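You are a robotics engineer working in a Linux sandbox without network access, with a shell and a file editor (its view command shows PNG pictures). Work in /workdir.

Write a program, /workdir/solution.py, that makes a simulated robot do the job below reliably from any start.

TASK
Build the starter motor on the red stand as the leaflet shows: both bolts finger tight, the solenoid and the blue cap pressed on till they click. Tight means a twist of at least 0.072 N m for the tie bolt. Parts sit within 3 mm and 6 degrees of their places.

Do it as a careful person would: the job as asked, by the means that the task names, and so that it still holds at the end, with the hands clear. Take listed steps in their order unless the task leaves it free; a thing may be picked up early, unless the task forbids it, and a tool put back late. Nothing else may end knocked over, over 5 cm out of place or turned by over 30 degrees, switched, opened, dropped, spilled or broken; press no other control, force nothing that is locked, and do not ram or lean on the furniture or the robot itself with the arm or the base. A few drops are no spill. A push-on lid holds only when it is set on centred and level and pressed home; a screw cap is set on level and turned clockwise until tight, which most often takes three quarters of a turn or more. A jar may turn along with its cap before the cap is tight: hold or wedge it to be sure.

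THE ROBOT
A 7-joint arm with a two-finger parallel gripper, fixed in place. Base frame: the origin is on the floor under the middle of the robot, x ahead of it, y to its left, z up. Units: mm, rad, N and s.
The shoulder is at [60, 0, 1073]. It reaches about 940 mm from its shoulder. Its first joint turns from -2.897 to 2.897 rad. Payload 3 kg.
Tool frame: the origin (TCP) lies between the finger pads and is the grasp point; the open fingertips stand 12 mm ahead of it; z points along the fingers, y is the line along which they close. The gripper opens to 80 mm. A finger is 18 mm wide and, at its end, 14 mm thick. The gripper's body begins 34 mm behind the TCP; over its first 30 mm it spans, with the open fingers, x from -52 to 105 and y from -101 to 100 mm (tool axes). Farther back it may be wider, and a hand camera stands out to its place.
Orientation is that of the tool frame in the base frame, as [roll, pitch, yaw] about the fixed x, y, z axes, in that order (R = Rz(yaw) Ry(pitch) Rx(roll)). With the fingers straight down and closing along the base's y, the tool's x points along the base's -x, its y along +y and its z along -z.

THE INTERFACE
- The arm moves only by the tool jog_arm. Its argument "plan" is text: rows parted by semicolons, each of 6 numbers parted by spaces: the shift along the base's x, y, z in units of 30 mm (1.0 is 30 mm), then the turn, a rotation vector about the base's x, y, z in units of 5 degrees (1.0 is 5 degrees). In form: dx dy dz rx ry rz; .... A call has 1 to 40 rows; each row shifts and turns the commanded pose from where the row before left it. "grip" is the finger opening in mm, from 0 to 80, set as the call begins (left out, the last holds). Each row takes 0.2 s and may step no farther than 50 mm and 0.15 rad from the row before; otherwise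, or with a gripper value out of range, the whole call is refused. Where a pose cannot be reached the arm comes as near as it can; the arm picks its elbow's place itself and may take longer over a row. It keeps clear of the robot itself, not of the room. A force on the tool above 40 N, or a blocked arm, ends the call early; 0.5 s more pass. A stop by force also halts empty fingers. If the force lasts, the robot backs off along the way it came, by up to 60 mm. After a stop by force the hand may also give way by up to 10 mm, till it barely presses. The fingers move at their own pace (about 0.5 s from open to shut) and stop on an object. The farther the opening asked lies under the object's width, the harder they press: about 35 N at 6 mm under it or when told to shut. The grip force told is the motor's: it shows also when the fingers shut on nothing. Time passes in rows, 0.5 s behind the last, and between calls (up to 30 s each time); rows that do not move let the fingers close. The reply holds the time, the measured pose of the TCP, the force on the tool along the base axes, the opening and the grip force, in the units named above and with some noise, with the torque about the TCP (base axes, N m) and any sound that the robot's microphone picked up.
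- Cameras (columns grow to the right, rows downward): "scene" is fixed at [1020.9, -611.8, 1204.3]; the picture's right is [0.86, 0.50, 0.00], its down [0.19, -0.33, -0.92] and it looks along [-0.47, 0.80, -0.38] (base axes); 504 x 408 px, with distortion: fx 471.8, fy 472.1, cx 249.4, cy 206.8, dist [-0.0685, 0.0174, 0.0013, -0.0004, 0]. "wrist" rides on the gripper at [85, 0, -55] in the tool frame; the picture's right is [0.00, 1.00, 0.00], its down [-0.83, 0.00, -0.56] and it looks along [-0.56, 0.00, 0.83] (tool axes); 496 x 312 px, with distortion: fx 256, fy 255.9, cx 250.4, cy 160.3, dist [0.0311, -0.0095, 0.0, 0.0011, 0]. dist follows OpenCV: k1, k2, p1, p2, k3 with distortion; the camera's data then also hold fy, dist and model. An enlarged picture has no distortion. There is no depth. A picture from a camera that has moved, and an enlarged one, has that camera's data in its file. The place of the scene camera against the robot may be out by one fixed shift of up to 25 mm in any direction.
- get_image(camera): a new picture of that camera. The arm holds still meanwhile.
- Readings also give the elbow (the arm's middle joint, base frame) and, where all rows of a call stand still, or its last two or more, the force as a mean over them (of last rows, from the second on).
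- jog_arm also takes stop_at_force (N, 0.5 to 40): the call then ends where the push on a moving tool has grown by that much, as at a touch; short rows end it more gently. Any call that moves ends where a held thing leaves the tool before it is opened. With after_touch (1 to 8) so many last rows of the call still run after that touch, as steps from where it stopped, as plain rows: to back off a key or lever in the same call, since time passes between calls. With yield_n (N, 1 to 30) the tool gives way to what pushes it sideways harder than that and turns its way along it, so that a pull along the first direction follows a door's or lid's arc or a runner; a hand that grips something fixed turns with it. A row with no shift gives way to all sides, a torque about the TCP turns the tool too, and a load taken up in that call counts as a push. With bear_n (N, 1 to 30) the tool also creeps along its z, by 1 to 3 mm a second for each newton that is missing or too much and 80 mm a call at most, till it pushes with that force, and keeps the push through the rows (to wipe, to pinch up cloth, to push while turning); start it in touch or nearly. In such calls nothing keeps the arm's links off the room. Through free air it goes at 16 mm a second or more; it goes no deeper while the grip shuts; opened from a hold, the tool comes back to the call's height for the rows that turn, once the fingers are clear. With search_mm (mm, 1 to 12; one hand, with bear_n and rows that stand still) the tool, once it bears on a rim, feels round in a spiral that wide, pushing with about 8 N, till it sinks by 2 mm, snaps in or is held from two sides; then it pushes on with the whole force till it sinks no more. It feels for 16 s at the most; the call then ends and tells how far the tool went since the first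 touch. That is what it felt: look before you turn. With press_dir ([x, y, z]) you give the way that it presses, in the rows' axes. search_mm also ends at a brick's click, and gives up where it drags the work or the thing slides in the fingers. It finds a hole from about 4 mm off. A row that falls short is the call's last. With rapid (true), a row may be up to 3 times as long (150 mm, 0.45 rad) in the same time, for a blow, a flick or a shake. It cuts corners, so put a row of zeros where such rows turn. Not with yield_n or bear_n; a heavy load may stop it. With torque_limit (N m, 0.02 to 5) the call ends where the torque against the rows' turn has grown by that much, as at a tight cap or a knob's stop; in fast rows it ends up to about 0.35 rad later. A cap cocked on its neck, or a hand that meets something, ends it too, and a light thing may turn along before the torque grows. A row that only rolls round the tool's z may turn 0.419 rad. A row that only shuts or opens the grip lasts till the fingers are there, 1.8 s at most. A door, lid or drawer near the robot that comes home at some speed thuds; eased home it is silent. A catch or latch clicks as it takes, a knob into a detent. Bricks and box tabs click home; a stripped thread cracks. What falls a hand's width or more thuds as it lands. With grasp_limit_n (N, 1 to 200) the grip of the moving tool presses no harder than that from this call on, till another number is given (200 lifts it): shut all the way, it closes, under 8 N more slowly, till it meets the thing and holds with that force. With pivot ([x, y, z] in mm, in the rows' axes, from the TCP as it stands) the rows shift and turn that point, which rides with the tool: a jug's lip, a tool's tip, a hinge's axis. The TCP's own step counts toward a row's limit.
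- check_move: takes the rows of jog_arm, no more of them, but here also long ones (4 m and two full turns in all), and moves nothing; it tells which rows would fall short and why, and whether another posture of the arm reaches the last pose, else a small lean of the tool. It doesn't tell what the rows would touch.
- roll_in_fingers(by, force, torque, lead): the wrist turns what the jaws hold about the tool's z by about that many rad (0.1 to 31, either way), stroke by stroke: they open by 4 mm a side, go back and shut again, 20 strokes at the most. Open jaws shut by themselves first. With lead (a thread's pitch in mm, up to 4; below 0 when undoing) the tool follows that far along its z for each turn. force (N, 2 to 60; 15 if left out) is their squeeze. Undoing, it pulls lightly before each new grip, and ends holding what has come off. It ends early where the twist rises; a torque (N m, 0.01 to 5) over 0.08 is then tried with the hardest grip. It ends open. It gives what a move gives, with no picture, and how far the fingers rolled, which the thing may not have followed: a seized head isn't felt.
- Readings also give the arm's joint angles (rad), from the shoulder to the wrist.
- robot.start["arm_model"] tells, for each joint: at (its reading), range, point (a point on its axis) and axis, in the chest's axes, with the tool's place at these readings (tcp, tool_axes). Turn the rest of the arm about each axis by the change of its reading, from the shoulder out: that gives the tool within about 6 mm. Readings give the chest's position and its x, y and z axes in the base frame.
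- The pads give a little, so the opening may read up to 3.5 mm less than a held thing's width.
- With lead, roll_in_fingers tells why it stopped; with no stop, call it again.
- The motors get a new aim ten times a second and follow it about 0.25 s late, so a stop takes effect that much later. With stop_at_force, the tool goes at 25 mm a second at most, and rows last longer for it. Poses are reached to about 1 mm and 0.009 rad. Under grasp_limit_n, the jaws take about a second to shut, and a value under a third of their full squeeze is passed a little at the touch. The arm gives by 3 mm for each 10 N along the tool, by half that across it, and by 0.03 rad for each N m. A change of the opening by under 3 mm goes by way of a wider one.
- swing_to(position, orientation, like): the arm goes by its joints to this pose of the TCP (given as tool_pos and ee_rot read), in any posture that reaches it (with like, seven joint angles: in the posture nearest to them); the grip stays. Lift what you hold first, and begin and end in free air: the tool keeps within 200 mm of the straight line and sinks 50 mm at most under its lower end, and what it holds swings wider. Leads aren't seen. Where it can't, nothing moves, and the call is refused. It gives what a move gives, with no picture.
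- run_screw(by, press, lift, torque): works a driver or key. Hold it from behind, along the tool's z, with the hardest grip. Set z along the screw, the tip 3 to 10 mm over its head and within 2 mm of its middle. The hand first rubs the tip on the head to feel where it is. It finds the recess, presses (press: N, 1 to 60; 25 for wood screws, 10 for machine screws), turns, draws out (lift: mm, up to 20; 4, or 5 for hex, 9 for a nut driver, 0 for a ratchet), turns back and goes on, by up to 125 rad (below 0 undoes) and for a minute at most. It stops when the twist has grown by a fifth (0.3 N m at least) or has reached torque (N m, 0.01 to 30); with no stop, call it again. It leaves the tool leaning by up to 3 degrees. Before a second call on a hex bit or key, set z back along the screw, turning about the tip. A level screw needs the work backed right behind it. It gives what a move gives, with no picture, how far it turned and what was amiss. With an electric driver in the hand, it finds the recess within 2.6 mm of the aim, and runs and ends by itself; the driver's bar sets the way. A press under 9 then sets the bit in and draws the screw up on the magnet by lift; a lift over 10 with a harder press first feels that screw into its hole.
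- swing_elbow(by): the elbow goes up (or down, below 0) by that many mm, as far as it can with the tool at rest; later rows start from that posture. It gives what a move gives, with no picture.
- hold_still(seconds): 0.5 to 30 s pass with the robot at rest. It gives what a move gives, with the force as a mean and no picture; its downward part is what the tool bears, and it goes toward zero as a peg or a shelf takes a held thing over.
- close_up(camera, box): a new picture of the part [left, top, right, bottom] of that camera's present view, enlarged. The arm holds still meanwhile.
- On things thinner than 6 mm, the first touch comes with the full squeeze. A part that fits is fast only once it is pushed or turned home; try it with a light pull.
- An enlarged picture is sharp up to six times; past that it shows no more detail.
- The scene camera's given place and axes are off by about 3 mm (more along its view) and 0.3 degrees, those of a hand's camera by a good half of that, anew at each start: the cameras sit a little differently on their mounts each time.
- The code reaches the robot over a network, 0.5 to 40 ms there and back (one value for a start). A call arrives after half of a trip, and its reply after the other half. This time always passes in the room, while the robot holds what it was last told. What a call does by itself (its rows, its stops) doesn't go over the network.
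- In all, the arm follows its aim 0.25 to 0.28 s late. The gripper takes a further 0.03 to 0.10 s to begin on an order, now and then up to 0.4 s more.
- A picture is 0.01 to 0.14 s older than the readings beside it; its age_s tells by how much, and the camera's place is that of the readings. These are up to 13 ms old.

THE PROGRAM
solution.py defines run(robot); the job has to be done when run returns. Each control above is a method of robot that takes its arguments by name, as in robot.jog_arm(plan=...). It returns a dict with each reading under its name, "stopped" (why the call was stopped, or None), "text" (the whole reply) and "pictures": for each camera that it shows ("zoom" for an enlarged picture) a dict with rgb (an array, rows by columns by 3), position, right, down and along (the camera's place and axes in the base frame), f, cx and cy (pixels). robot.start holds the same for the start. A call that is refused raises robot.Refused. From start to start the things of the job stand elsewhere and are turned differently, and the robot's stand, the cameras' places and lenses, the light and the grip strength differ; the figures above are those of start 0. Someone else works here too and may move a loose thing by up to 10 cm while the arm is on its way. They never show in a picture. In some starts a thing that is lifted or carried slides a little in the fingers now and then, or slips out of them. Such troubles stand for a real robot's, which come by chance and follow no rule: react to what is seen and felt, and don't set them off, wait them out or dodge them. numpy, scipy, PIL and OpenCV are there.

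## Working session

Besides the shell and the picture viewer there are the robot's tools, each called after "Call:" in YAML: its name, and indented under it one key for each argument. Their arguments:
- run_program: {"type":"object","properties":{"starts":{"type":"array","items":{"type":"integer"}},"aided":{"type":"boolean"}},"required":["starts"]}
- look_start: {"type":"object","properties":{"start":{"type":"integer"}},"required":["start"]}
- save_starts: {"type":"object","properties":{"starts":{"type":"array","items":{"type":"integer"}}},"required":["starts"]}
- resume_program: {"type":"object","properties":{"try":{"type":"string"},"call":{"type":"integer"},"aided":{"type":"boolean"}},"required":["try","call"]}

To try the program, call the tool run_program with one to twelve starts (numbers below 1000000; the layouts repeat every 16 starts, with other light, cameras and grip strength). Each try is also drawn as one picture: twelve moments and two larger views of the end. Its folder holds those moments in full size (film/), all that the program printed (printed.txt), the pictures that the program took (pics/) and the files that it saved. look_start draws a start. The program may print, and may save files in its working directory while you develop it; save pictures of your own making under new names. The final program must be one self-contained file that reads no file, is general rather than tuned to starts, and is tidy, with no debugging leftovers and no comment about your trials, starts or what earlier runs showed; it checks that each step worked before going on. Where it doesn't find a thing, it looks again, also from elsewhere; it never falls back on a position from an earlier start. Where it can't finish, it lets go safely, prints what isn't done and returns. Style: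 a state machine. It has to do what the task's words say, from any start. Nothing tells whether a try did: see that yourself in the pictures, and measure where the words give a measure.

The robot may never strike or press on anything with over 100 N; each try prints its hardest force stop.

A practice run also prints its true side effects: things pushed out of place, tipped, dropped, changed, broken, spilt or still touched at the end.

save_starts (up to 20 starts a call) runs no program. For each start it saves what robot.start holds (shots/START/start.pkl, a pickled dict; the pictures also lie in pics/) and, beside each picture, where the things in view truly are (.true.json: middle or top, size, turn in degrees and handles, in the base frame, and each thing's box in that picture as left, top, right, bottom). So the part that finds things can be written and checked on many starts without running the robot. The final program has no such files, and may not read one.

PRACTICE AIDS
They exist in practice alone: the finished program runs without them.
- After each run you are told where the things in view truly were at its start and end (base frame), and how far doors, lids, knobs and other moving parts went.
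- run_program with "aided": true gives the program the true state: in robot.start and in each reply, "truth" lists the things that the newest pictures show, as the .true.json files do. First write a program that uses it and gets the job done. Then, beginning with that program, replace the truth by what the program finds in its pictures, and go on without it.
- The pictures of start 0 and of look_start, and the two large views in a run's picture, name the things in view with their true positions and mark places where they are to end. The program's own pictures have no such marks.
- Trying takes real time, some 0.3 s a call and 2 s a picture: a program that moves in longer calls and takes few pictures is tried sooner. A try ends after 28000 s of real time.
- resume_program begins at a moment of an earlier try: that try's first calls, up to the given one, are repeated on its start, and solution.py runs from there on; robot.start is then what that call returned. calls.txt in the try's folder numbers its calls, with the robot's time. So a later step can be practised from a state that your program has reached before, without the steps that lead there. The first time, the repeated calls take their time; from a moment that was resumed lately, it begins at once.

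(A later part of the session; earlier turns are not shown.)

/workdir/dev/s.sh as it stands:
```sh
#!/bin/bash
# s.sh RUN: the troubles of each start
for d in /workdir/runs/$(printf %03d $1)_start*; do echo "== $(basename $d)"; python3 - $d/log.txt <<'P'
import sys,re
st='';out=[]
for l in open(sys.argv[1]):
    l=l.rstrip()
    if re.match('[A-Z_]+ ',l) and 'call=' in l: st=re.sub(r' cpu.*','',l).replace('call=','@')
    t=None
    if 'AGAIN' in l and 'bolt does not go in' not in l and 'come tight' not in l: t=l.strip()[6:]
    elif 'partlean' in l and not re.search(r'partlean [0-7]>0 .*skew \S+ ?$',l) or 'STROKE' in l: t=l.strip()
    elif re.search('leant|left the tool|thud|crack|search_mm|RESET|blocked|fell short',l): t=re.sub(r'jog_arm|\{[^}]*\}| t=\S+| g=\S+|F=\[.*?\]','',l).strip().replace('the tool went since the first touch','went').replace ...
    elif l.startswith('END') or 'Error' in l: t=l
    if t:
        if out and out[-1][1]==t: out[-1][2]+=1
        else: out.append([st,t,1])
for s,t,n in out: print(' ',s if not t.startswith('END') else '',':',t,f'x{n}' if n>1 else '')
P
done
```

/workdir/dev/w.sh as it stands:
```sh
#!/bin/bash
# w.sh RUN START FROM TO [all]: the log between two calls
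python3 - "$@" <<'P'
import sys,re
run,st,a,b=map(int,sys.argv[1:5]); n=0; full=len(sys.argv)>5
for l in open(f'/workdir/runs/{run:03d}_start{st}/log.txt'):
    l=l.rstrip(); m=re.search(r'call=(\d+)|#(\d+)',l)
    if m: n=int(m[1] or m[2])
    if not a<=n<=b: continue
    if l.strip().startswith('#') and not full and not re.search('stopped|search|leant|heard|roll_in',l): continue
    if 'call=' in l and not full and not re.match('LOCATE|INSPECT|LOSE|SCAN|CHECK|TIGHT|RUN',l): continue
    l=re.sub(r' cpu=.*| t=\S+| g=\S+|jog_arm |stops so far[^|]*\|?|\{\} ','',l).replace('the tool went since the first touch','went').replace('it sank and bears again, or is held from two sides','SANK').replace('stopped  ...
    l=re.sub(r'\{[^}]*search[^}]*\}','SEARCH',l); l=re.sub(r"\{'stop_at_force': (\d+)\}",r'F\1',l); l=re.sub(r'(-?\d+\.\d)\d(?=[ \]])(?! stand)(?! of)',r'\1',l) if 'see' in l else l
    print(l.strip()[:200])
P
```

```bash
cd /workdir/dev; ./s.sh 37 | cut -c1-170; ./w.sh 36 124 0 0 >/dev/null 2>&1; ./w.sh 37 124 178 207 a | cut -c1-190 | tail -42
```

```text
== 037_start120
  INSERT planet gear @155 : #160  4  p=[368.2, 511.2, 852.2]  w=16.3 went: [-3.5, 1.1, -0.3] | stopped in row 4: SANK; RESET 
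  APPROACH planet gear @170 : the part was not where it had been seen 
  CARRY bearing disc @222 : #223  21  p=[485.0, 437.0, 890.2]  w=0.0 stopped in row 13: the held thing left the tool; RESET 
  LOSE bearing disc @223 : the part was lost 
  CARRY field yoke @300 : #301  34  p=[380.2, 470.8, 1031.5]  w=0.0 heard: thud | stopped in row 33: the held thing left the tool; RESET 
  LOSE field yoke @301 : the part was lost 
  CARRY tie bolt @450 : #451  40  p=[259.3, 464.0, 906.9]  w=0.3 heard: thud | stopped in row 26: the held thing left the tool; RESET 
  LOSE tie bolt @451 : the part was lost 
  APPROACH tie bolt @473 : tie bolt cost 38.5 tilt 70 lean 18>70 partlean 88>0 w10 z151 open 24.0 skew 0,0 
   : END left=0 call=679 cpu=239 real=1385 
== 037_start121
  CARRY planet gear @128 : #129  19  p=[402.4, 589.6, 870.4]  w=0.0 stopped in row 17: the held thing left the tool; RESET 
  LOSE planet gear @129 : the part was lost x2
  CARRY solenoid core @546 : #547  29  p=[544.7, 258.2, 791.2]  w=0.2 stopped in row 10: the held thing left the tool; RESET 
  LOSE solenoid core @547 : the part was lost 
  APPROACH solenoid core @569 : solenoid core cost 15.2 tilt 40 lean 51>40 partlean 91>0 w22 z41 open 36.0 skew 0,0 
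  INSPECT solenoid can @626 : the part does not sit right 
   : END left=0 call=686 cpu=297 real=1546 
== 037_start122
  APPROACH pinion drive @82 : the part was not where it had been seen 
  LOSE pinion drive @87 : the part was lost 
  APPROACH pinion drive @97 : pinion drive cost 21.4 tilt 60 lean 32>60 partlean 90>0 w24 z66 open 38.0 skew 0,0 
  INSERT armature @274 : #281  4  p=[457.8, 434.4, 956.6]  w=23.5 went: [2.3, 1.4, -1.5] 
  INSERT armature @274 : #285  4  p=[455.8, 434.4, 955.5]  w=23.5 went: [-2.3, 0.9, -1.2] 
  INSERT armature @274 : #289  4  p=[456.4, 435.9, 954.4]  w=23.4 went: [1.6, 1.4, -0.9] 
  INSERT armature @274 : the part would not go in 
  INSERT armature @291 : #299  4  p=[457.7, 434.2, 954.4]  w=23.4 went: [1.6, 1.8, -0.7] 
  INSERT armature @291 : the part would not go in 
  INSERT armature @301 : #309  4  p=[456.3, 436.8, 953.1]  w=23.4 went: [-0.4, 3.4, -0.9] 
  INSERT armature @301 : the part would not go in 
  INSERT armature @311 : #319  4  p=[457.0, 434.9, 952.8]  w=23.4 went: [1.6, 2.1, -0.7] 
  INSERT armature @311 : #323  4  p=[455.6, 434.7, 952.3]  w=23.4 went: [-2.7, 0.7, -0.7] 
  INSERT armature @311 : the part would not go in 
  LOSE armature @340 : the part was lost 
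  APPROACH armature @367 : armature cost 12.4 tilt 60 lean 30>60 partlean 90>0 w42 z52 open 56.0 skew 0,0 
   : END left=0 call=715 cpu=257 real=1856 
== 037_start123
   : END left=0 call=571 cpu=160 real=1291 
== 037_start124
  APPROACH ring gear @192 : solenoid can cost 27.1 tilt 0 lean 0>0 partlean 0>0 w44 z49 open 58.0 skew 0,0 PARK 
  CARRY ring gear @199 : #200  28  p=[676.5, 41.2, 825.6]  w=7.0 stops so far: 1, the hardest at 41 N | stopped in row 21: the force on the tool passed its limit at 41 N 
  DRAW_BACK ring gear @200 : the arm met something on its way 
  CARRY ring gear @201 : #202  19  p=[679.5, 38.4, 825.6]  w=7.0 stops so far: 2, the hardest at 49 N | stopped in row 7: the force on the tool passed its limit at 49 N (
  DRAW_BACK ring gear @202 : the arm met something on its way 
  CARRY ring gear @203 : #204  19  p=[678.8, 38.9, 826.4]  w=7.0 stops so far: 3, the hardest at 49 N | stopped in row 6: the force on the tool passed its limit at 40 N (
  DRAW_BACK ring gear @204 : the arm met something on its way 
  CARRY ring gear @204 : #205  22  p=[680.1, 36.8, 825.9]  w=7.0 stops so far: 4, the hardest at 49 N | stopped in row 5: the force on the tool passed its limit at 40 N (
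  DRAW_BACK ring gear @205 : the arm met something on its way 
   : END left=12 call=207 cpu=89 real=482 
== 037_start125
  INSERT pinion drive @97 : #103  4  p=[420.3, 397.6, 834.6]  w=23.0 went: [-0.6, -1.7, 0.3] | stopped in row 4: SANK; RESET 
  CARRY planet gear @137 : #138  26  p=[264.1, 468.6, 813.9]  w=0.0 stopped in row 11: the held thing left the tool; RESET 
  LOSE planet gear @138 : the part was lost 
  DRAW_BACK planet gear @214 : the arm met something on its way 
  INSPECT planet gear @237 : the part does not sit right 
  CARRY tie bolt @467 : #468  36  p=[347.9, 341.9, 1002.6]  w=0.1 stopped in row 30: the held thing left the tool; RESET 
  LOSE tie bolt @468 : #469  2  p=[348.1, 341.8, 1001.5]  w=10.0 heard: thud 
  LOSE tie bolt @468 : #470  9  p=[347.3, 343.0, 1043.3]  w=10.0 heard: thud 
  LOSE tie bolt @468 : the part was lost 
  CHOOSE tie bolt @653 : parts are missing x4
   : END left=5 call=839 cpu=197 real=1311 
== 037_start126
  APPROACH planet gear @177 : armature cost 28.8 tilt 0 lean 1>0 partlean 1>0 w24 z90 open 38.0 skew 0,0 PARK 
  CARRY bearing disc @247 : #248  32  p=[615.1, -33.8, 895.7]  w=0.0 stopped in row 27: the held thing left the tool; RESET 
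  LOSE bearing disc @248 : the part was lost 
   : END left=0 call=626 cpu=216 real=1459 
== 037_start127
  APPROACH ring gear @194 : brush ring cost 37.0 tilt 0 lean 0>0 partlean 0>0 w47 z18 open 61.0 skew 0,0 PARK 
  INSERT armature @264 : #269  4  p=[677.3, 29.3, 951.8]  w=23.4 went: [0.3, -2.8, -0.2] 
  INSERT armature @264 : the part would not go in 
  INSERT armature @271 : #278  4  p=[677.4, 29.9, 951.4]  w=23.4 went: [0.8, -2.5, -0.2] 
  INSERT armature @271 : the part would not go in 
  INSERT armature @280 : #288  4  p=[676.3, 30.7, 951.5]  w=23.4 went: [0.1, -2.4, 0.0] 
  INSERT armature @280 : the part would not go in 
  INSERT armature @290 : #298  4  p=[676.6, 30.0, 951.4]  w=23.4 went: [0.1, -2.8, -0.1] 
  INSERT armature @290 : the part would not go in 
  LOSE armature @314 : the part was lost 
  APPROACH armature @324 : armature cost 23.0 tilt 60 lean 32>60 partlean 90>0 w42 z52 open 56.0 skew 0,0 
  INSERT solenoid core @556 : #562  4  p=[680.3, -21.9, 835.7]  w=21.1 went: [0.8, 1.7, -22.7] | stopped in row 4: SANK; RESET 
  APPROACH solenoid can @590 : the part was not where it had been seen 
  LOSE solenoid can @595 : the part was lost 
   : END left=0 call=677 cpu=258 real=1584 
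== 037_start128
  CARRY bearing disc @208 : #209  34  p=[650.8, 119.8, 774.0]  w=0.0 stopped in row 15: the held thing left the tool; RESET 
  LOSE bearing disc @209 : the part was lost 
   : END left=0 call=613 cpu=167 real=1515 
== 037_start129
  FIND_STAND pinion drive @2 : the red stand was not found 
  SURVEY pinion drive @30 : parts are missing 
  TAKE tie bolt @397 : #401  2  p=[747.5, 265.0, 894.7]  w=9.1 stops so far: 1, the hardest at 40 N | stopped in row 1: the force on the tool passed its limit at 40 N (th
   : END left=0 call=641 cpu=152 real=1196 
see [30, 31] 0.48 stand[12.3 -6.4 97.6 -0.0 0.0 -56.8]
see [30, 31] 0.60 stand[0.0 -0.0 44.0 -0.2 -0.0 2.0]
see [30, 31] 0.46 stand[-0.8 14.5 97.4 0.0 -0.0 -56.0]
see [30, 31] 0.42 stand[-12.5 -7.4 97.6 0.0 -0.0 -12.7]
TICK_OFF planet gear call=190
CHOOSE ring gear call=190
LOCATE ring gear call=190
#191 22 {'grip': 80.0} p=[762.9, -81.4, 910.7] F=[-0.2, -0.2, 0.1] w=80.0
see [32] 0.73 stand[17.1 128.6 0.0 -0.0 -0.0 173.8]
APPROACH ring gear call=192
solenoid can cost 27.1 tilt 0 lean 0>0 partlean 0>0 w44 z49 open 58.0 skew 0,0 PARK
#193 10 {'grip': 58.0} p=[758.9, -82.5, 849.6] F=[0.0, 0.3, -0.2] w=57.7
see [33] 0.59 stand[17.1 128.7 -0.0 -0.0 -0.0 174.1]
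TAKE ring gear call=194
#195 4 t=395.9 p=[758.2, -82.3, 839.3] F=[1.2, -0.4, -0.7] w=57.7
#196 4 t=397.2 p=[759.4, -82.7, 839.2] F=[0.3, 0.8, 0.6] w=57.7
#197 4 t=398.6 p=[759.5, -81.8, 839.4] F=[0.6, 0.7, -0.2] w=57.7
#198 20 F5 p=[759.8, -81.2, 788.1] F=[0.1, -0.6, -0.2] w=57.7
#199 2 {'grip': 0.0} p=[759.9, -81.5, 788.2] F=[-0.8, -0.9, 0.4] w=43.6
CARRY ring gear call=199
#200 28 t=410.6 p=[676.5, 41.2, 825.6] F=[0.5, -0.1, 0.9] w=7.0  row 21: the force on the tool passed its limit at 41 N (the readings are from after the stop); RESET
DRAW_BACK ring gear call=200
AGAIN the arm met something on its way
#201 9 t=413.0 p=[676.7, 40.9, 865.1] F=[0.0, 0.2, -2.8] w=7.0
CARRY ring gear call=201
#202 19 t=416.4 p=[679.5, 38.4, 825.6] F=[-2.4, -1.0, 3.8] w=7.0  row 7: the force on the tool passed its limit at 49 N (the readings are from after the stop); RESET
DRAW_BACK ring gear call=202
AGAIN the arm met something on its way
#203 9 t=418.8 p=[679.5, 39.6, 864.1] F=[-0.6, 0.6, -4.0] w=7.0
CARRY ring gear call=203
#204 19 t=421.7 p=[678.8, 38.9, 826.4] F=[-0.5, -0.3, -2.1] w=7.0  row 6: the force on the tool passed its limit at 40 N (the readings are from after the stop); RESET
DRAW_BACK ring gear call=204
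AGAIN the arm met something on its way
PUT_BACK ring gear call=204
CARRY ring gear call=204
#205 22 t=424.4 p=[680.1, 36.8, 825.9] F=[-0.7, -0.3, -1.9] w=7.0  row 5: the force on the tool passed its limit at 40 N (the readings are from after the stop); RESET
DRAW_BACK ring gear call=205
AGAIN the arm met something on its way
LET_GO ring gear call=205
#206 2 {'grip': 17.0} p=[680.5, 36.6, 825.0] F=[-0.9, 0.9, 0.6] w=16.8
#207 28 t=431.7 p=[680.4, 36.8, 1069.7] F=[0.9, -0.2, -1.3] w=16.8
END left=12 call=207
```

```bash
cd /workdir/dev; ./w.sh 37 127 250 281 | cut -c1-150 | head -34; echo;  ./w.sh 37 122 258 292 | cut -c1-150 | head -30; ./w.sh 37 125 205 216 a | cut -c1-170 | head -24
```

```text
LOCATE armature call=250
see [45] 0.57 stand[-285.2 63.6 27.0 0.0 0.0 0.0]
see [45] 0.63 stand[-286.4 64.1 27.0 0.3 0.8 0.0]
armature cost 3.6 tilt 0 lean 1>0 partlean 1>0 w24 z90 open 38.0 skew 0,0
see [46] 0.58 stand[-286.7 64.3 27.0 0.4 0.9 0.0]
CHECK_GRIP armature call=263
see [47] 0.41 stand[0.4 0.2 133.4 -0.1 0.1 -30.0] grip[0.0 -0.9 -1.5 -0.1 -0.1 -0.0]
see [47] 0.48 stand[-2.3 3.0 129.6 -0.2 0.1 -30.0] grip[-3.7 0.0 2.2 -0.1 -0.1 -0.0]
see [47] 0.49 stand[-2.1 2.9 129.3 -0.4 -0.2 -30.1] grip[-4.2 -0.0 2.5 -0.1 0.2 0.0]
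see [47] 0.48 stand[-1.7 1.5 128.6 -1.4 -1.4 -30.0] grip[-5.2 -0.0 3.3 -0.4 1.8 0.0]
see [47] 0.47 stand[-0.0 4.6 129.6 1.3 -0.5 -30.1] grip[-3.7 -0.1 2.2 1.5 -0.3 0.0]
see [47] 0.49 stand[-2.1 2.9 129.3 -0.4 -0.2 -30.1] grip[-4.2 -0.0 2.5 -0.1 0.2 0.0]
#266 24 F8 p=[676.7, 31.8, 952.0] F=[0.2, 0.4, -3.4] w=23.5 row 11: TOUCH
#269 4 SEARCH p=[677.3, 29.3, 951.8] F=[0.9, 3.0, 3.0] w=23.4 went: [0.3, -2.8, -0.2]
AGAIN the part would not go in
CHECK_GRIP armature call=270
see [48] 0.53 stand[4.9 1.2 128.4 -0.0 -0.1 -30.2] grip[-4.3 -0.9 2.4 -0.2 0.2 0.0]
see [48] 0.53 stand[4.9 1.2 128.4 -0.0 -0.1 -30.2] grip[-4.3 -0.9 2.4 -0.2 0.2 0.0]
#275 24 F8 p=[676.1, 32.3, 951.7] F=[0.2, 0.3, -2.4] w=23.4 row 9: TOUCH
#278 4 SEARCH p=[677.4, 29.9, 951.4] F=[0.3, 1.4, 4.8] w=23.4 went: [0.8, -2.5, -0.2]
AGAIN the part would not go in
CHECK_GRIP armature call=279
see [49] 0.46 stand[3.8 1.3 128.2 0.1 -0.1 -30.2] grip[-4.3 -1.1 2.5 -0.1 0.3 0.0]
see [49] 0.46 stand[3.8 1.3 128.2 0.1 -0.1 -30.2] grip[-4.3 -1.1 2.5 -0.1 0.3 0.0]

see [47, 48] 0.82 stand[-0.5 0.3 110.0 -0.0 0.0 30.2]
LOCATE armature call=260
see [49] 0.56 stand[-285.4 64.5 27.0 -0.0 -0.0 0.0]
see [49] 0.59 stand[-286.4 64.9 27.0 0.2 0.7 0.0]
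armature cost 3.6 tilt 0 lean 1>0 partlean 1>0 w24 z90 open 38.0 skew 0,0
see [50] 0.55 stand[-286.7 65.2 27.0 0.5 1.0 0.0]
CHECK_GRIP armature call=273
see [51] 0.51 stand[1.5 1.1 125.1 0.1 -0.0 -29.8] grip[1.1 -0.6 5.7 0.0 0.1 -0.0]
see [51] 0.58 stand[-0.3 2.9 122.7 -0.4 -0.4 -29.9] grip[-2.4 -0.3 8.1 -0.2 0.7 0.0]
see [51] 0.59 stand[-0.5 3.3 122.9 -0.1 -0.0 -29.9] grip[-2.0 -0.2 7.8 -0.1 0.2 0.0]
see [51] 0.57 stand[-0.8 4.0 122.9 0.2 0.3 -29.8] grip[-2.0 -0.2 7.9 -0.0 -0.2 0.0]
see [51] 0.57 stand[0.0 2.3 122.0 -0.8 -1.2 -29.9] grip[-3.0 -0.2 8.9 -0.2 1.7 0.0]
see [51] 0.59 stand[-0.5 3.3 122.9 -0.1 -0.0 -29.9] grip[-2.0 -0.2 7.8 -0.1 0.2 0.0]
#278 24 F8 p=[456.4, 432.1, 958.1] F=[-0.9, 0.5, -3.4] w=23.5 row 11: TOUCH
#281 4 SEARCH p=[457.8, 434.4, 956.6] F=[-1.6, 1.2, 2.8] w=23.5 went: [2.3, 1.4, -1.5]
#282 21 F8 p=[458.3, 433.6, 956.6] F=[0.0, 0.5, -1.5] w=23.5 row 6: TOUCH
#285 4 SEARCH p=[455.8, 434.4, 955.5] F=[0.6, -1.4, 3.0] w=23.5 went: [-2.3, 0.9, -1.2]
#286 21 F8 p=[455.0, 435.0, 955.4] F=[-0.8, -0.3, -0.5] w=23.6 row 7: TOUCH
#289 4 SEARCH p=[456.4, 435.9, 954.4] F=[-2.1, 1.3, 2.0] w=23.4 went: [1.6, 1.4, -0.9]
AGAIN the part would not go in
CHECK_GRIP armature call=290
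see [52] 0.45 stand[-0.1 3.4 131.6 -0.1 0.0 -29.7] grip[-2.0 -0.6 5.8 -0.2 0.3 0.0]
see [52] 0.45 stand[-0.1 3.4 131.6 -0.1 0.0 -29.7] grip[-2.0 -0.6 5.8 -0.2 0.3 0.0]
#206 4 t=423.9 p=[407.8, 401.1, 884.7] F=[0.1, 0.1, 0.8] w=24.6
#207 17 {'grip': 80.0} p=[426.2, 425.7, 912.7] F=[0.1, -0.5, -0.7] w=79.5
see [31, 32] 0.45 stand[-11.7 -7.4 97.9 -0.0 -0.0 59.5]
see [31, 32] 0.55 stand[0.3 -0.3 44.3 -0.1 -0.1 4.0]
see [31, 32] 0.50 stand[-0.2 13.9 97.7 0.0 0.0 124.3]
TICK_OFF planet gear call=208
CHOOSE planet gear call=208
LOCATE planet gear call=208
#209 17 {'grip': 80.0} p=[296.0, 745.3, 923.8] F=[-0.2, -1.1, -0.5] w=79.5
#210 20 {'grip': 80.0, 'stop_at_force': 8} p=[296.5, 746.6, 842.8] F=[0.4, 0.1, 0.0] w=79.5
see [33] 0.60 stand[-328.8 173.9 -0.0 -0.0 0.0 33.0]
APPROACH planet gear call=211
planet gear cost 33.2 tilt 10 lean 10>10 partlean 0>0 w18.5 z15 open 32.5 skew 0,0
#212 8 t=444.7 p=[296.4, 746.8, 896.5] F=[0.3, -0.5, -0.2] w=79.5
#213 8 {'grip': 32.5} p=[311.2, 755.8, 896.3] F=[0.1, 0.1, -1.0] w=32.7
#214 27 {'grip': 32.5, 'stop_at_force': 8} p=[310.2, 756.3, 809.2] F=[-2.0, -0.8, 1.7] w=32.7 row 20: TOUCH
DRAW_BACK planet gear call=214
AGAIN the arm met something on its way
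#215 9 t=453.8 p=[310.2, 755.0, 849.6] F=[0.3, 0.8, -0.2] w=32.7
CHOOSE planet gear call=215
LOCATE planet gear call=215
#216 8 t=462.3 p=[310.5, 756.3, 895.6] F=[0.3, -0.8, -0.1] w=32.7
```

```bash
cd /workdir; wc -l src/*; cat src/a_geometry.py src/b_parts.py
```

```text
   266 src/a_geometry.py
   249 src/b_parts.py
   486 src/c_vision.py
   218 src/d_arm.py
   266 src/e_bench.py
   380 src/f_plan.py
   631 src/g_job.py
  2496 total
"""Builds the starter motor on the red stand, as a state machine.

The parts are known by their shapes. Their outlines are fitted to the edges in the hand
camera's pictures: on the bench, in the fingers and once more on the motor.
Units are mm, N and s; angles are in degrees unless a name or comment says rad.
A pose is a 4 x 4 matrix in the base frame.
"""
import copy
import heapq
import itertools
from collections import Counter, defaultdict
from dataclasses import dataclass, field, replace
from functools import cache, cached_property, partial
from operator import itemgetter

import cv2
import numpy as np
from numpy.lib.stride_tricks import sliding_window_view
from scipy import linalg, ndimage
from scipy.interpolate import interp1d
from scipy.spatial import ConvexHull
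from scipy.spatial.transform import Rotation


# ---------------------------------------------------------------------------- geometry

def shift(x=0.0, y=0.0, z=0.0):
    pose = np.eye(4)
    pose[:3, 3] = x, y, z
    return pose


def turn(axis, degrees):
    i, j = {'x': (1, 2), 'y': (2, 0), 'z': (0, 1)}[axis]
    cos, sin = np.cos(np.radians(degrees)), np.sin(np.radians(degrees))
    pose = np.eye(4)
    pose[i, i], pose[i, j], pose[j, i], pose[j, j] = cos, -sin, sin, cos
    return pose


def twist(six):
    """The pose given by a shift and a rotation vector (rad)."""
    pose = shift(*six[:3])
    pose[:3, :3] = Rotation.from_rotvec(six[3:]).as_matrix()
    return pose


inv = np.linalg.inv
norm = np.linalg.norm


def unit(vectors):
    return vectors / (norm(vectors, axis=-1, keepdims=True) + 1e-12)


def apply(pose, points):
    return np.asarray(points, float) @ pose[:3, :3].T + pose[:3, 3]


def yaw_of(pose):
    return np.degrees(np.arctan2(pose[1, 0], pose[0, 0]))


def lean_of(pose):
    return np.degrees(np.arccos(np.clip(pose[2, 2], -1, 1)))


def wrap(degrees, period=360):
    return (degrees + period / 2) % period - period / 2


def rotation_between(start, end):
    return Rotation.from_matrix(end[:3, :3] @ start[:3, :3].T).as_rotvec()


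def line_points(start, end, gap):
    """Points along a line, each followed by the line's direction."""
    start, end = np.asarray(start, float), np.asarray(end, float)
    length = norm(end - start)
    count = max(1, round(length / gap))
    points = start + (end - start) * ((np.arange(count) + 0.5) / count)[:, None]
    return np.hstack([points, np.tile((end - start) / length, (count, 1))])


def circle(radius, z):
    a = np.arange(16) * np.pi / 8
    return np.c_[radius * np.cos(a), radius * np.sin(a), z + 0 * a]


FAR = 350   # from here on, the camera does not show teeth and coils


class Lathe:
    """A solid of revolution about an upright axis, given by its (radius, height) section."""
    CELL = 0.1

    def __init__(self, *section, at=(0, 0)):
        self.section, self.at = np.array(section, float), np.array(at, float)
        self.radius, self.top = self.section.max(0)
        self.foot = self.section[:, 1].min()

    @cached_property
    def filled(self):
        corners = np.round((self.section - (0, self.foot)) / self.CELL).astype(np.int32) + (0, 1)
        cells = np.zeros(corners.max(0)[::-1] + 2, np.uint8)
        return cv2.erode(cv2.fillPoly(cells, [corners], 1), np.ones((3, 3))) > 0

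    def contains(self, points):
        rows = (points[..., 2] - self.foot) / self.CELL + 1.5
        columns = np.hypot(points[..., 0] - self.at[0], points[..., 1] - self.at[1]) / self.CELL
        height, width = self.filled.shape
        return self.filled[np.clip(rows, 0, height - 1).astype(int),
                           np.minimum(columns + 0.5, width - 1).astype(int)]

    @cached_property
    def drums(self):
        """The cylinders (radius, foot, top) that make up the solid, with its hollows filled."""
        radii, heights = self.section.T
        widest = {(heights[radii >= r].min(), heights[radii >= r].max()): r for r in sorted(radii)}
        return [(r, foot, top) for (foot, top), r in widest.items()]

    def distance(self, points):
        radii, heights = norm(points[..., :2] - self.at, axis=-1), points[..., 2]
        return np.min([np.max([radii - r, foot - heights, heights - top], 0) for r, foot, top in self.drums], 0)

    def profile(self):
        """Points (radius, height) that bound the solid."""
        return np.array([(r, z) for r, *ends in self.drums for z in ends])

    def hulls(self):
        """Sets of points whose convex hulls make up the solid."""
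        return [np.vstack([circle(r, foot), circle(r, top)]) + (*self.at, 0) for r, foot, top in self.drums]

    def edges(self, eye, gap):
        found = []
        bearing = np.arctan2(*(eye[:2] - self.at)[::-1])
        distance = norm(eye[:2] - self.at)
        for (r, z), (next_r, next_z) in zip(self.section, np.roll(self.section, -1, 0)):
            if r == 0:
                continue
            a = np.linspace(0, 2 * np.pi, max(16, round(2 * np.pi * r / gap)), endpoint=False)
            cos, sin, zero = np.cos(a), np.sin(a), 0 * a
            found.append(np.c_[r * cos, r * sin, z + zero, -sin, cos, zero])
            if r == next_r and distance > r:
                for side in (-1, 1):
                    a = bearing + side * np.arccos(r / distance)
                    x, y = r * np.cos(a), r * np.sin(a)
                    found.append(line_points((x, y, z), (x, y, next_z), gap))
        return np.vstack(found) + (*self.at, 0, 0, 0, 0)


class Cog(Lathe):
    """A spur gear with a bore."""

    def __init__(self, teeth, bore, root, tip, height):
        super().__init__((bore, 0), (root + 0.1, 0), (root + 0.1, height), (bore, height))
        self.radius, self.bore, self.blank = tip, rod(bore, 0, height), rod(tip - 0.4, 0, height)
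        self.drums = [(tip, 0, height)]
        a = (np.arange(teeth)[:, None] + (-0.35, -0.12, 0.12, 0.35)).ravel() * 2 * np.pi / teeth
        self.corners = np.c_[np.cos(a), np.sin(a)] * np.tile((root, tip, tip, root), teeth)[:, None]

    def edges(self, eye, gap):
        found = [self.bore.edges(eye, gap)]
        if norm(eye) > FAR:
            return np.vstack([*found, self.blank.edges(eye, gap)])
        for a, b in zip(self.corners, np.roll(self.corners, -1, 0)):
            found += [line_points((*a, z), (*b, z), gap) for z in (self.foot, self.top)]
            if a @ eye[:2] > 0.86 * self.radius * norm(eye[:2]):
                found.append(line_points((*a, self.foot), (*a, self.top), gap))
        return np.vstack(found)


class Coil(Lathe):
    """A right-handed helical spring."""

    def __init__(self, radius, wire, turns, height):
        super().__init__((radius - wire, 0), (radius + wire, 0), (radius + wire, height), (radius - wire, height))
        self.middle, self.wire, self.turns = radius, wire, turns
        self.lead = (height - 2 * wire) / (2 * np.pi * turns)   # per rad

    def contains(self, points):
        x, y, z = np.moveaxis(points, -1, 0)
        above = wrap(z - self.wire - self.lead * np.arctan2(y, x), 2 * np.pi * self.lead)
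        return (np.hypot(np.hypot(x, y) - self.middle, above) < self.wire - 0.05) & (0 < z) & (z < self.top)

    def edges(self, eye, gap):
        if norm(eye) > FAR:
            return super().edges(eye, gap)
        a = np.arange(0, 2 * np.pi * self.turns, gap / self.middle)
        points = np.c_[self.middle * np.cos(a), self.middle * np.sin(a), self.wire + self.lead * a]
        along = unit(np.c_[-points[:, 1], points[:, 0], self.lead + 0 * a])
        aside = self.wire * unit(np.cross(along, eye - points))
        return np.vstack([np.c_[points + side * aside, along] for side in (-1, 1)])


class Prism:
    """An upright solid on a convex polygon whose corners run anticlockwise."""
    at = np.zeros(2)

    def __init__(self, corners, foot, top):
        self.corners, self.foot, self.top = np.array(corners, float), foot, top
        sides = np.roll(self.corners, -1, 0) - self.corners
        self.normals = sides[:, ::-1] * (1, -1) / norm(sides, axis=1)[:, None]
        self.offsets = (self.normals * self.corners).sum(1)

    def profile(self):
        return np.array([(norm(self.corners, axis=1).max(), z) for z in (self.foot, self.top)])

    def contains(self, points):
        return self.distance(points) < -0.1

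    def distance(self, points):
        beside = (points[..., :2] @ self.normals.T - self.offsets).max(-1)
        return np.maximum(beside, np.maximum(self.foot - points[..., 2], points[..., 2] - self.top))

    def hulls(self):
        return [np.array([(*corner, z) for corner in self.corners for z in (self.foot, self.top)])]

    def edges(self, eye, gap):
        found = []
        for a, b in zip(self.corners, np.roll(self.corners, -1, 0)):
            found += [line_points((*a, z), (*b, z), gap) for z in (self.foot, self.top)]
            found.append(line_points((*a, self.foot), (*a, self.top), gap))
        return np.vstack(found)


def box(x0, x1, y0, y1, foot, top, yaw=0):
    corners = np.array([(x0, y0), (x1, y0), (x1, y1), (x0, y1)])
    return Prism(corners @ turn('z', yaw)[:2, :2].T, foot, top)


def hexagon(across_flats, foot, top, at=(0, 0), yaw=0):
    a = np.radians(yaw + np.arange(0, 360, 60))
    return Prism(np.c_[np.cos(a), np.sin(a)] * across_flats / np.sqrt(3) + at, foot, top)


def rod(radius, foot, top, at=(0, 0)):
    return Lathe((0, foot), (radius, foot), (radius, top), (0, top), at=at)


RAY_STEPS = np.r_[0.4, 0.8, np.arange(1.5, 30, 1.0), np.arange(30, 130, 2.5)]


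def hidden(solids, points, eye):
    """Which of the points the solids hide from the eye (all in one frame)."""
    rays = (eye - points) / norm(eye - points, axis=1)[:, None]
    samples = points[:, None] + rays[:, None] * RAY_STEPS[:, None]
    result = np.zeros(len(points), bool)
    for solid in solids:
        level = (solid.foot < samples[..., 2]) & (samples[..., 2] < solid.top) & ~result[:, None]
        result[np.nonzero(level)[0][solid.contains(samples[level])]] = True
    return result


def outline(solids, eye, gap, screens=()):
    """The points of the solids' edges that the eye sees, and the edges' directions there.

    screens lists other things that may hide them, as (solids, pose in the solids' frame).
    """
    edges = np.vstack([solid.edges(eye, gap) for solid in solids])
    for others, pose in ((solids, np.eye(4)), *screens):
        back = inv(pose)
        edges = edges[~hidden(others, apply(back, edges[:, :3]), apply(back, eye))]
    return edges[:, :3], edges[:, 3:]


# ---------------------------------------------------------------------------- the things

BENCH_HEIGHT = 740      # nominal; the stand's fit gives the true height
SOLENOID_X = 56
LUG_Y = 37
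BOLT_PITCH = 1.0
LEAFLET_SLOPE = 2.0
TOOLBOX_HEIGHT = 200
PINS = [tuple(apply(turn('z', a), (14.3, 0, 0))[:2]) for a in (90, 210, 330)]

# The stand's frame: on the bench under the motor's axis, x towards the solenoid.
STAND = [
    Lathe((19.4, 50), (31, 50), (31, 72), (26, 72), (26, 75.8), (24.8, 77), (21.5, 77), (19.4, 74.9)),
    Lathe((11.4, 54.4), (23, 54.4), (23, 72), (15, 72), (15, 75.9), (14, 77), (12.6, 77), (11.4, 75.7),
          at=(SOLENOID_X, 0)),
    *[Lathe((3.3, 50), (8.2, 50), (8.2, 72), (5.6, 72), (3.3, 69.7), at=(0, y)) for y in (-LUG_Y, LUG_Y)],
    box(-48.3, 91, -54.2, 54.2, 44, 49.8)]
STAND_MARKS = [((31, 72), (26, 75), (19.4, 75)), ((23, 72), (15, 75), (11.4, 76))]     # circles on the two seats
STAND_FOOT = box(-63.2, 106, -68, 68, 0, 6)
STAND_SCREWS = [hexagon(7.6, z, z + 3, (21.4 + i * x, j * y), 30)
                for x, y, z in ((60.8, 45.6, 50), (76.7, 60, 6)) for i in (-1, 1) for j in (-1, 1)]

# The wooden block's frame: on the bench under the armature's hole.
BOLT_HOLES = (54, 102)
SPARE_HOLE = (0, -66)
BLOCK = [box(-38, 131.8, -96, 27, 0, 52), box(-13.8, 13.8, -80, -52.4, 51.9, 52.1),
         box(53, 67, -73, -59, 51.9, 52.1), rod(3, 52, 64, (102, -66))]

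STEEL, BRASS, CREAM = (-0.1, -0.12), (-0.02, 0.24), (-0.04, 0.01)
COPPER, RED, BLUE = (0.16, 0.04), (0.5, -0.05), (-0.48, -0.6)


@dataclass
class Band:
    """A stretch of a part that the fingers can grip."""
    width: float
    low: float
    high: float
    drop: float = 0         # held here, the part has to be let go this far above its place


@dataclass(eq=False)
class Kind:
    """A kind of part. Its frame lies on its axis, at its foot."""
    name: str
    solids: list
    bands: list             # the first is for a standing part
    hue: tuple              # against that of the bench
    entry: float            # this far above its place it begins to engage
    period: float = 0       # it looks the same again after this turn; 0 if it is round
    notch: float = 3        # a turn that just shows
    reversible: bool = False    # it looks the same upside down
    keyed: bool = False     # the leaflet shows how it is to be turned
    flats: tuple = ()       # directions along which the fingers must close
    marks: tuple = ()       # circles (radius, height) by which it is told from afar
    rests_at: float = 0     # the height of its foot while it waits in the wooden block

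    @property
    def height(self):
        return max(solid.top for solid in self.solids)

    @cached_property
    def profile(self):
        """Points (radius, height) that bound the part as it spins."""
        return np.vstack([solid.profile() + (norm(solid.at), 0) for solid in self.solids])

    @property
    def radius(self):
        return self.profile[:, 0].max()

    @property
    def size(self):
        return np.hypot(self.height, 2 * self.radius)

    @property
    def slack(self):
        """By how much a first, rough match of its outline may be off."""
        return 1 + self.size / 60

    @property
    def yaws(self):
        return np.arange(0, self.period or 1, self.notch)

    @property
    def spin(self):
        """How far (rad) a fit may turn it about its axis."""
        return np.radians(self.notch) * bool(self.period)

    @cached_property
    def flesh(self):
        """Points that fill the part."""
        grid = np.mgrid[-45:46:1.5, -45:46:1.5, 0.5:self.height].reshape(3, -1).T
        return grid[np.any([solid.contains(grid) for solid in self.solids], 0)]

    def distance(self, points):
        return min(solid.distance(points).min() for solid in self.solids)

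    @cached_property
    def rests(self):
        """The poses in which it can come to rest on a level floor, with its middle over the origin."""
        centre = self.flesh.mean(0)
        # Pins prop it up in pairs, along a line that lies half as far out as they do.
        side = np.vstack([solid.profile() + (norm(solid.at) / 2, 0) for solid in self.solids])
        hull, found = ConvexHull(np.vstack([side, side * (-1, 1)])), []
        for ends, (outward, upward, offset) in zip(hull.points[hull.simplices], hull.equations):
            pose = shift(z=-offset) @ turn('y', np.degrees(np.arctan2(outward, -upward)))
            pose[0, 3] = -pose[0, 2] * self.height / 2
            first, last = sorted(apply(pose, np.insert(ends, 1, 0, axis=1))[:, 0])
            if outward > -1e-6 and first < apply(pose, centre)[0] < last and last - first > 0.15 * self.height:
                found.append(pose)
        return [pose for pose in found if not self.reversible or lean_of(pose) < 170]


PINION = Kind(
    'pinion drive',
    [Lathe((0, 18), (18.9, 18), (18.9, 35.8), (17.4, 37.4), (12, 37.4), (12, 59.9), (7.8, 59.9),
           (6.4, 58.3), (6.4, 20), (0, 20)), rod(12, 0, 18.1)],
    bands=[Band(24, 48.5, 60), Band(38, 16, 30)], hue=STEEL, entry=47, marks=((12, 60), (7.2, 59), (18.9, 35)))
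CARRIER = Kind(
    'planet carrier',
    [Lathe((0, 0), (5.1, 0), (6, 1.1), (6, 46.1), (20.9, 46.1), (20.9, 53.3), (20.2, 54), (0, 54)),
     *[Lathe((0, 54), (3, 54), (3, 63.8), (1.9, 64.9), (0, 64.9), at=pin) for pin in PINS]],
    bands=[Band(42, 37.5, 53.3), Band(12, 2, 40)], hue=STEEL, entry=47, period=120, keyed=True, marks=((20.9, 53),))
PLANET = Kind(
    'planet gear', [Cog(16, 3.3, 7.85, 9.3, 12)],
    bands=[Band(18.5, 2, 12)], hue=BRASS, entry=11, period=22.5, reversible=True,
    marks=((8.6, 12), (8.8, 2), (3.3, 12)))
RING = Kind(
    'ring gear',
    [Lathe((23.8, 0), (30, 0), (30, 39.8), (25.8, 39.8), (25.8, 43.4), (24.9, 44.9), (23.8, 44.9))],
    bands=[Band(60, 22, 40), Band(60, 4, 22)], hue=CREAM, entry=38, marks=((30, 40), (23.8, 45), (25.8, 41)))
DISC = Kind(
    'bearing disc',
    [Lathe((5.6, 0), (23.3, 0), (23.3, 2), (11, 2), (11, 13), (6.9, 13), (5.6, 11.5))],
    bands=[Band(22, 7.8, 13), Band(46.6, -3, 7)], hue=BRASS, entry=7, marks=((23.3, 2), (11, 13), (6.2, 12)))
ARMATURE = Kind(
    'armature',
    [Lathe((0, 30.3), (20.9, 30.3), (20.9, 66), (12, 75), (12, 92), (4, 92), (4, 108), (3, 109), (0, 109)),
     rod(5, 0, 30.4)],
    bands=[Band(24, 77.5, 92), Band(42, 38, 66)], hue=COPPER, entry=25,
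    marks=((20.9, 66), (12, 92), (3.7, 108)), rests_at=27)
YOKE = Kind(
    'field yoke',
    [Lathe((21.9, 0), (29.9, 0), (29.9, 39.2), (29.9, 45.2), (29.9, 67.8), (27.3, 67.8), (26.3, 66.8),
           (26.3, 63), (21.9, 63))],
    bands=[Band(60, 54, 68), Band(60, 6, 44)], hue=STEEL, entry=62, marks=((29.9, 68), (26.6, 67), (21.9, 63)))
BRUSHES = Kind(
    'brush ring',
    [Lathe((12.55, 0.2), (25.85, 0.2), (25.85, 2.9), (12.55, 2.9)),
     *[box(14.5, 23.5, -5, 5, 3, 16, yaw) for yaw in (45, 135, 225, 315)]],
    bands=[Band(47, 6.5, 16), Band(51.7, -3, 8)], hue=COPPER, entry=16, period=90, keyed=True,
    flats=(45, 135), marks=((25.9, 2), (12.5, 3)))
BRACKET = Kind(
    'rear bracket',
    [Lathe((4.25, 13), (26.5, 13), (26.5, 0), (30, 0), (30, 16.3), (28.5, 18), (11, 18),
           (11, 27.8), (10, 29), (4.25, 29)),
     *[Lathe((3.4, 11.4), (7.8, 11.4), (7.8, 17.7), (4.7, 17.7), (3.4, 16.4), at=(0, y))
       for y in (-LUG_Y, LUG_Y)]],
    bands=[Band(22, 19.3, 28), Band(60, 1, 16)], hue=STEEL, entry=28, period=180, keyed=True,
    flats=tuple(np.arange(0, 180, 22.5)), marks=((30, 16), (10.7, 28), (4.3, 29)))
BOLT = Kind(
    'tie bolt',
    [rod(6, 136, 137.1), hexagon(10, 137, 146, yaw=30), rod(2.45, 14, 136.2), rod(2.7, 0, 14.5)],
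    bands=[Band(10, 138, 146), Band(5, 110, 136, 21), Band(5, 60, 100, 75)], hue=BRASS, entry=137, period=60,
    flats=(0, 60, 120), marks=((6, 136), (5.3, 146)), rests_at=5)
BOLT_HEAD = replace(BOLT, name='bolt head', solids=BOLT.solids[:2])
CORE = Kind(
    'solenoid core',
    [Lathe((0, 0), (10.2, 0), (11, 0.8), (11, 7.5), (11, 10.4), (11, 42.5), (9.7, 44), (3, 44), (3, 54.7),
           (1.9, 56), (0, 56))],
    bands=[Band(22, 26, 42.5), Band(22, -4, 20)], hue=STEEL, entry=23, marks=((10.8, 43), (3, 55), (11, 1)))
SPRING = Kind(
    'return spring', [Coil(5.05, 0.65, 6, 20)],
    bands=[Band(12, 2, 20)], hue=RED, entry=12, period=360, notch=20, reversible=True,
    marks=((5.8, 20), (5.8, 10), (5.8, 1)), rests_at=52)
CAN = Kind(
    'solenoid can',
    [Lathe((0, 0), (21.9, 0), (21.9, 56.6), (20.9, 57.1), (20.9, 67.3), (18.8, 69.7), (0, 69.7)),
     *[solid for y in (-11, 11) for solid in (
         Lathe((0, 73.7), (3.7, 73.7), (3.7, 81.3), (3.1, 82.2), (0, 82.2), at=(0, y)),
         hexagon(11.3, 69.7, 73.7, (0, y), 90))]],
    bands=[Band(44, 37, 56), Band(44, 0, 26)], hue=STEEL, entry=48, period=180, keyed=True,
    flats=tuple(range(0, 180, 18)), marks=((20.8, 67), (21.9, 56), (21.9, 0)))
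CAP = Kind(
    'blue cap', [Lathe((0, 10), (11.3, 10), (11.3, 0), (13.4, 0), (13.4, 12.8), (12.5, 14), (0, 14))],
    bands=[Band(27, 2, 13)], hue=BLUE, entry=11, marks=((13.2, 13.5),))
KINDS = (PINION, CARRIER, PLANET, RING, DISC, ARMATURE, YOKE, BRUSHES, BRACKET, BOLT, CORE, SPRING, CAN, CAP)


@dataclass(eq=False)
class Thing:
    kind: Kind
    pose: np.ndarray
    score: float = 0.0
    parked: int = 0                                 # how often it has been put down on the way
    balked: list = field(default_factory=list)      # poses in which the hand did not get to it

    @property
    def middle(self):
        return apply(self.pose, (0, 0, self.kind.height / 2))

    @property
    def neck(self):
        """The thing's frame, raised to where it is gripped."""
        return self.pose @ shift(z=self.kind.bands[0].low + 4)

    @property
    def stands(self):
        return lean_of(self.pose) < 8

    @property
    def uphill(self):
        """The direction, about its own axis, of the side that is uppermost."""
        return np.degrees(np.arctan2(self.pose[2, 1], self.pose[2, 0]))

    def hulls(self):
        return [apply(self.pose, hull) for solid in self.kind.solids for hull in solid.hulls()]

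    def skin(self):
        """Points on the thing's outside and along its axis."""
        return np.vstack([*self.hulls(), apply(self.pose, np.linspace(0, (0, 0, self.kind.height), 15))])

    @property
    def top(self):
        return self.skin()[:, 2].max()

    def bounds(self, margin):
        """Points around the thing, that far off it."""
        ends = self.kind.profile[:, 1].min() - margin / 2, self.kind.height + margin / 2
        return apply(self.pose, np.vstack([circle(self.kind.radius + margin, z) for z in ends]))


@dataclass
class Step:
    kind: Kind
    seat: tuple             # where the part's foot belongs, in the stand's frame
    fastening: str = ''
    proud: float = 0        # it rests this much higher before it is fastened


LEAFLET = [
    Step(PINION, (0, 0, 30)), Step(CARRIER, (0, 0, 44)), *[Step(PLANET, (*pin, 98)) for pin in PINS],
    Step(RING, (0, 0, 72)), Step(DISC, (0, 0, 110)), Step(ARMATURE, (0, 0, 98)), Step(YOKE, (0, 0, 112)),
    Step(BRUSHES, (0, 0, 175)), Step(BRACKET, (0, 0, 180)),
    *[Step(BOLT, (0, y, 61.7), 'screw', 6) for y in (LUG_Y, -LUG_Y)],
    Step(CORE, (SOLENOID_X, 0, 54.4)), Step(SPRING, (SOLENOID_X, 0, 98.4)),
    Step(CAN, (SOLENOID_X, 0, 72), 'press'), Step(CAP, (0, 0, 199), 'press')]
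```

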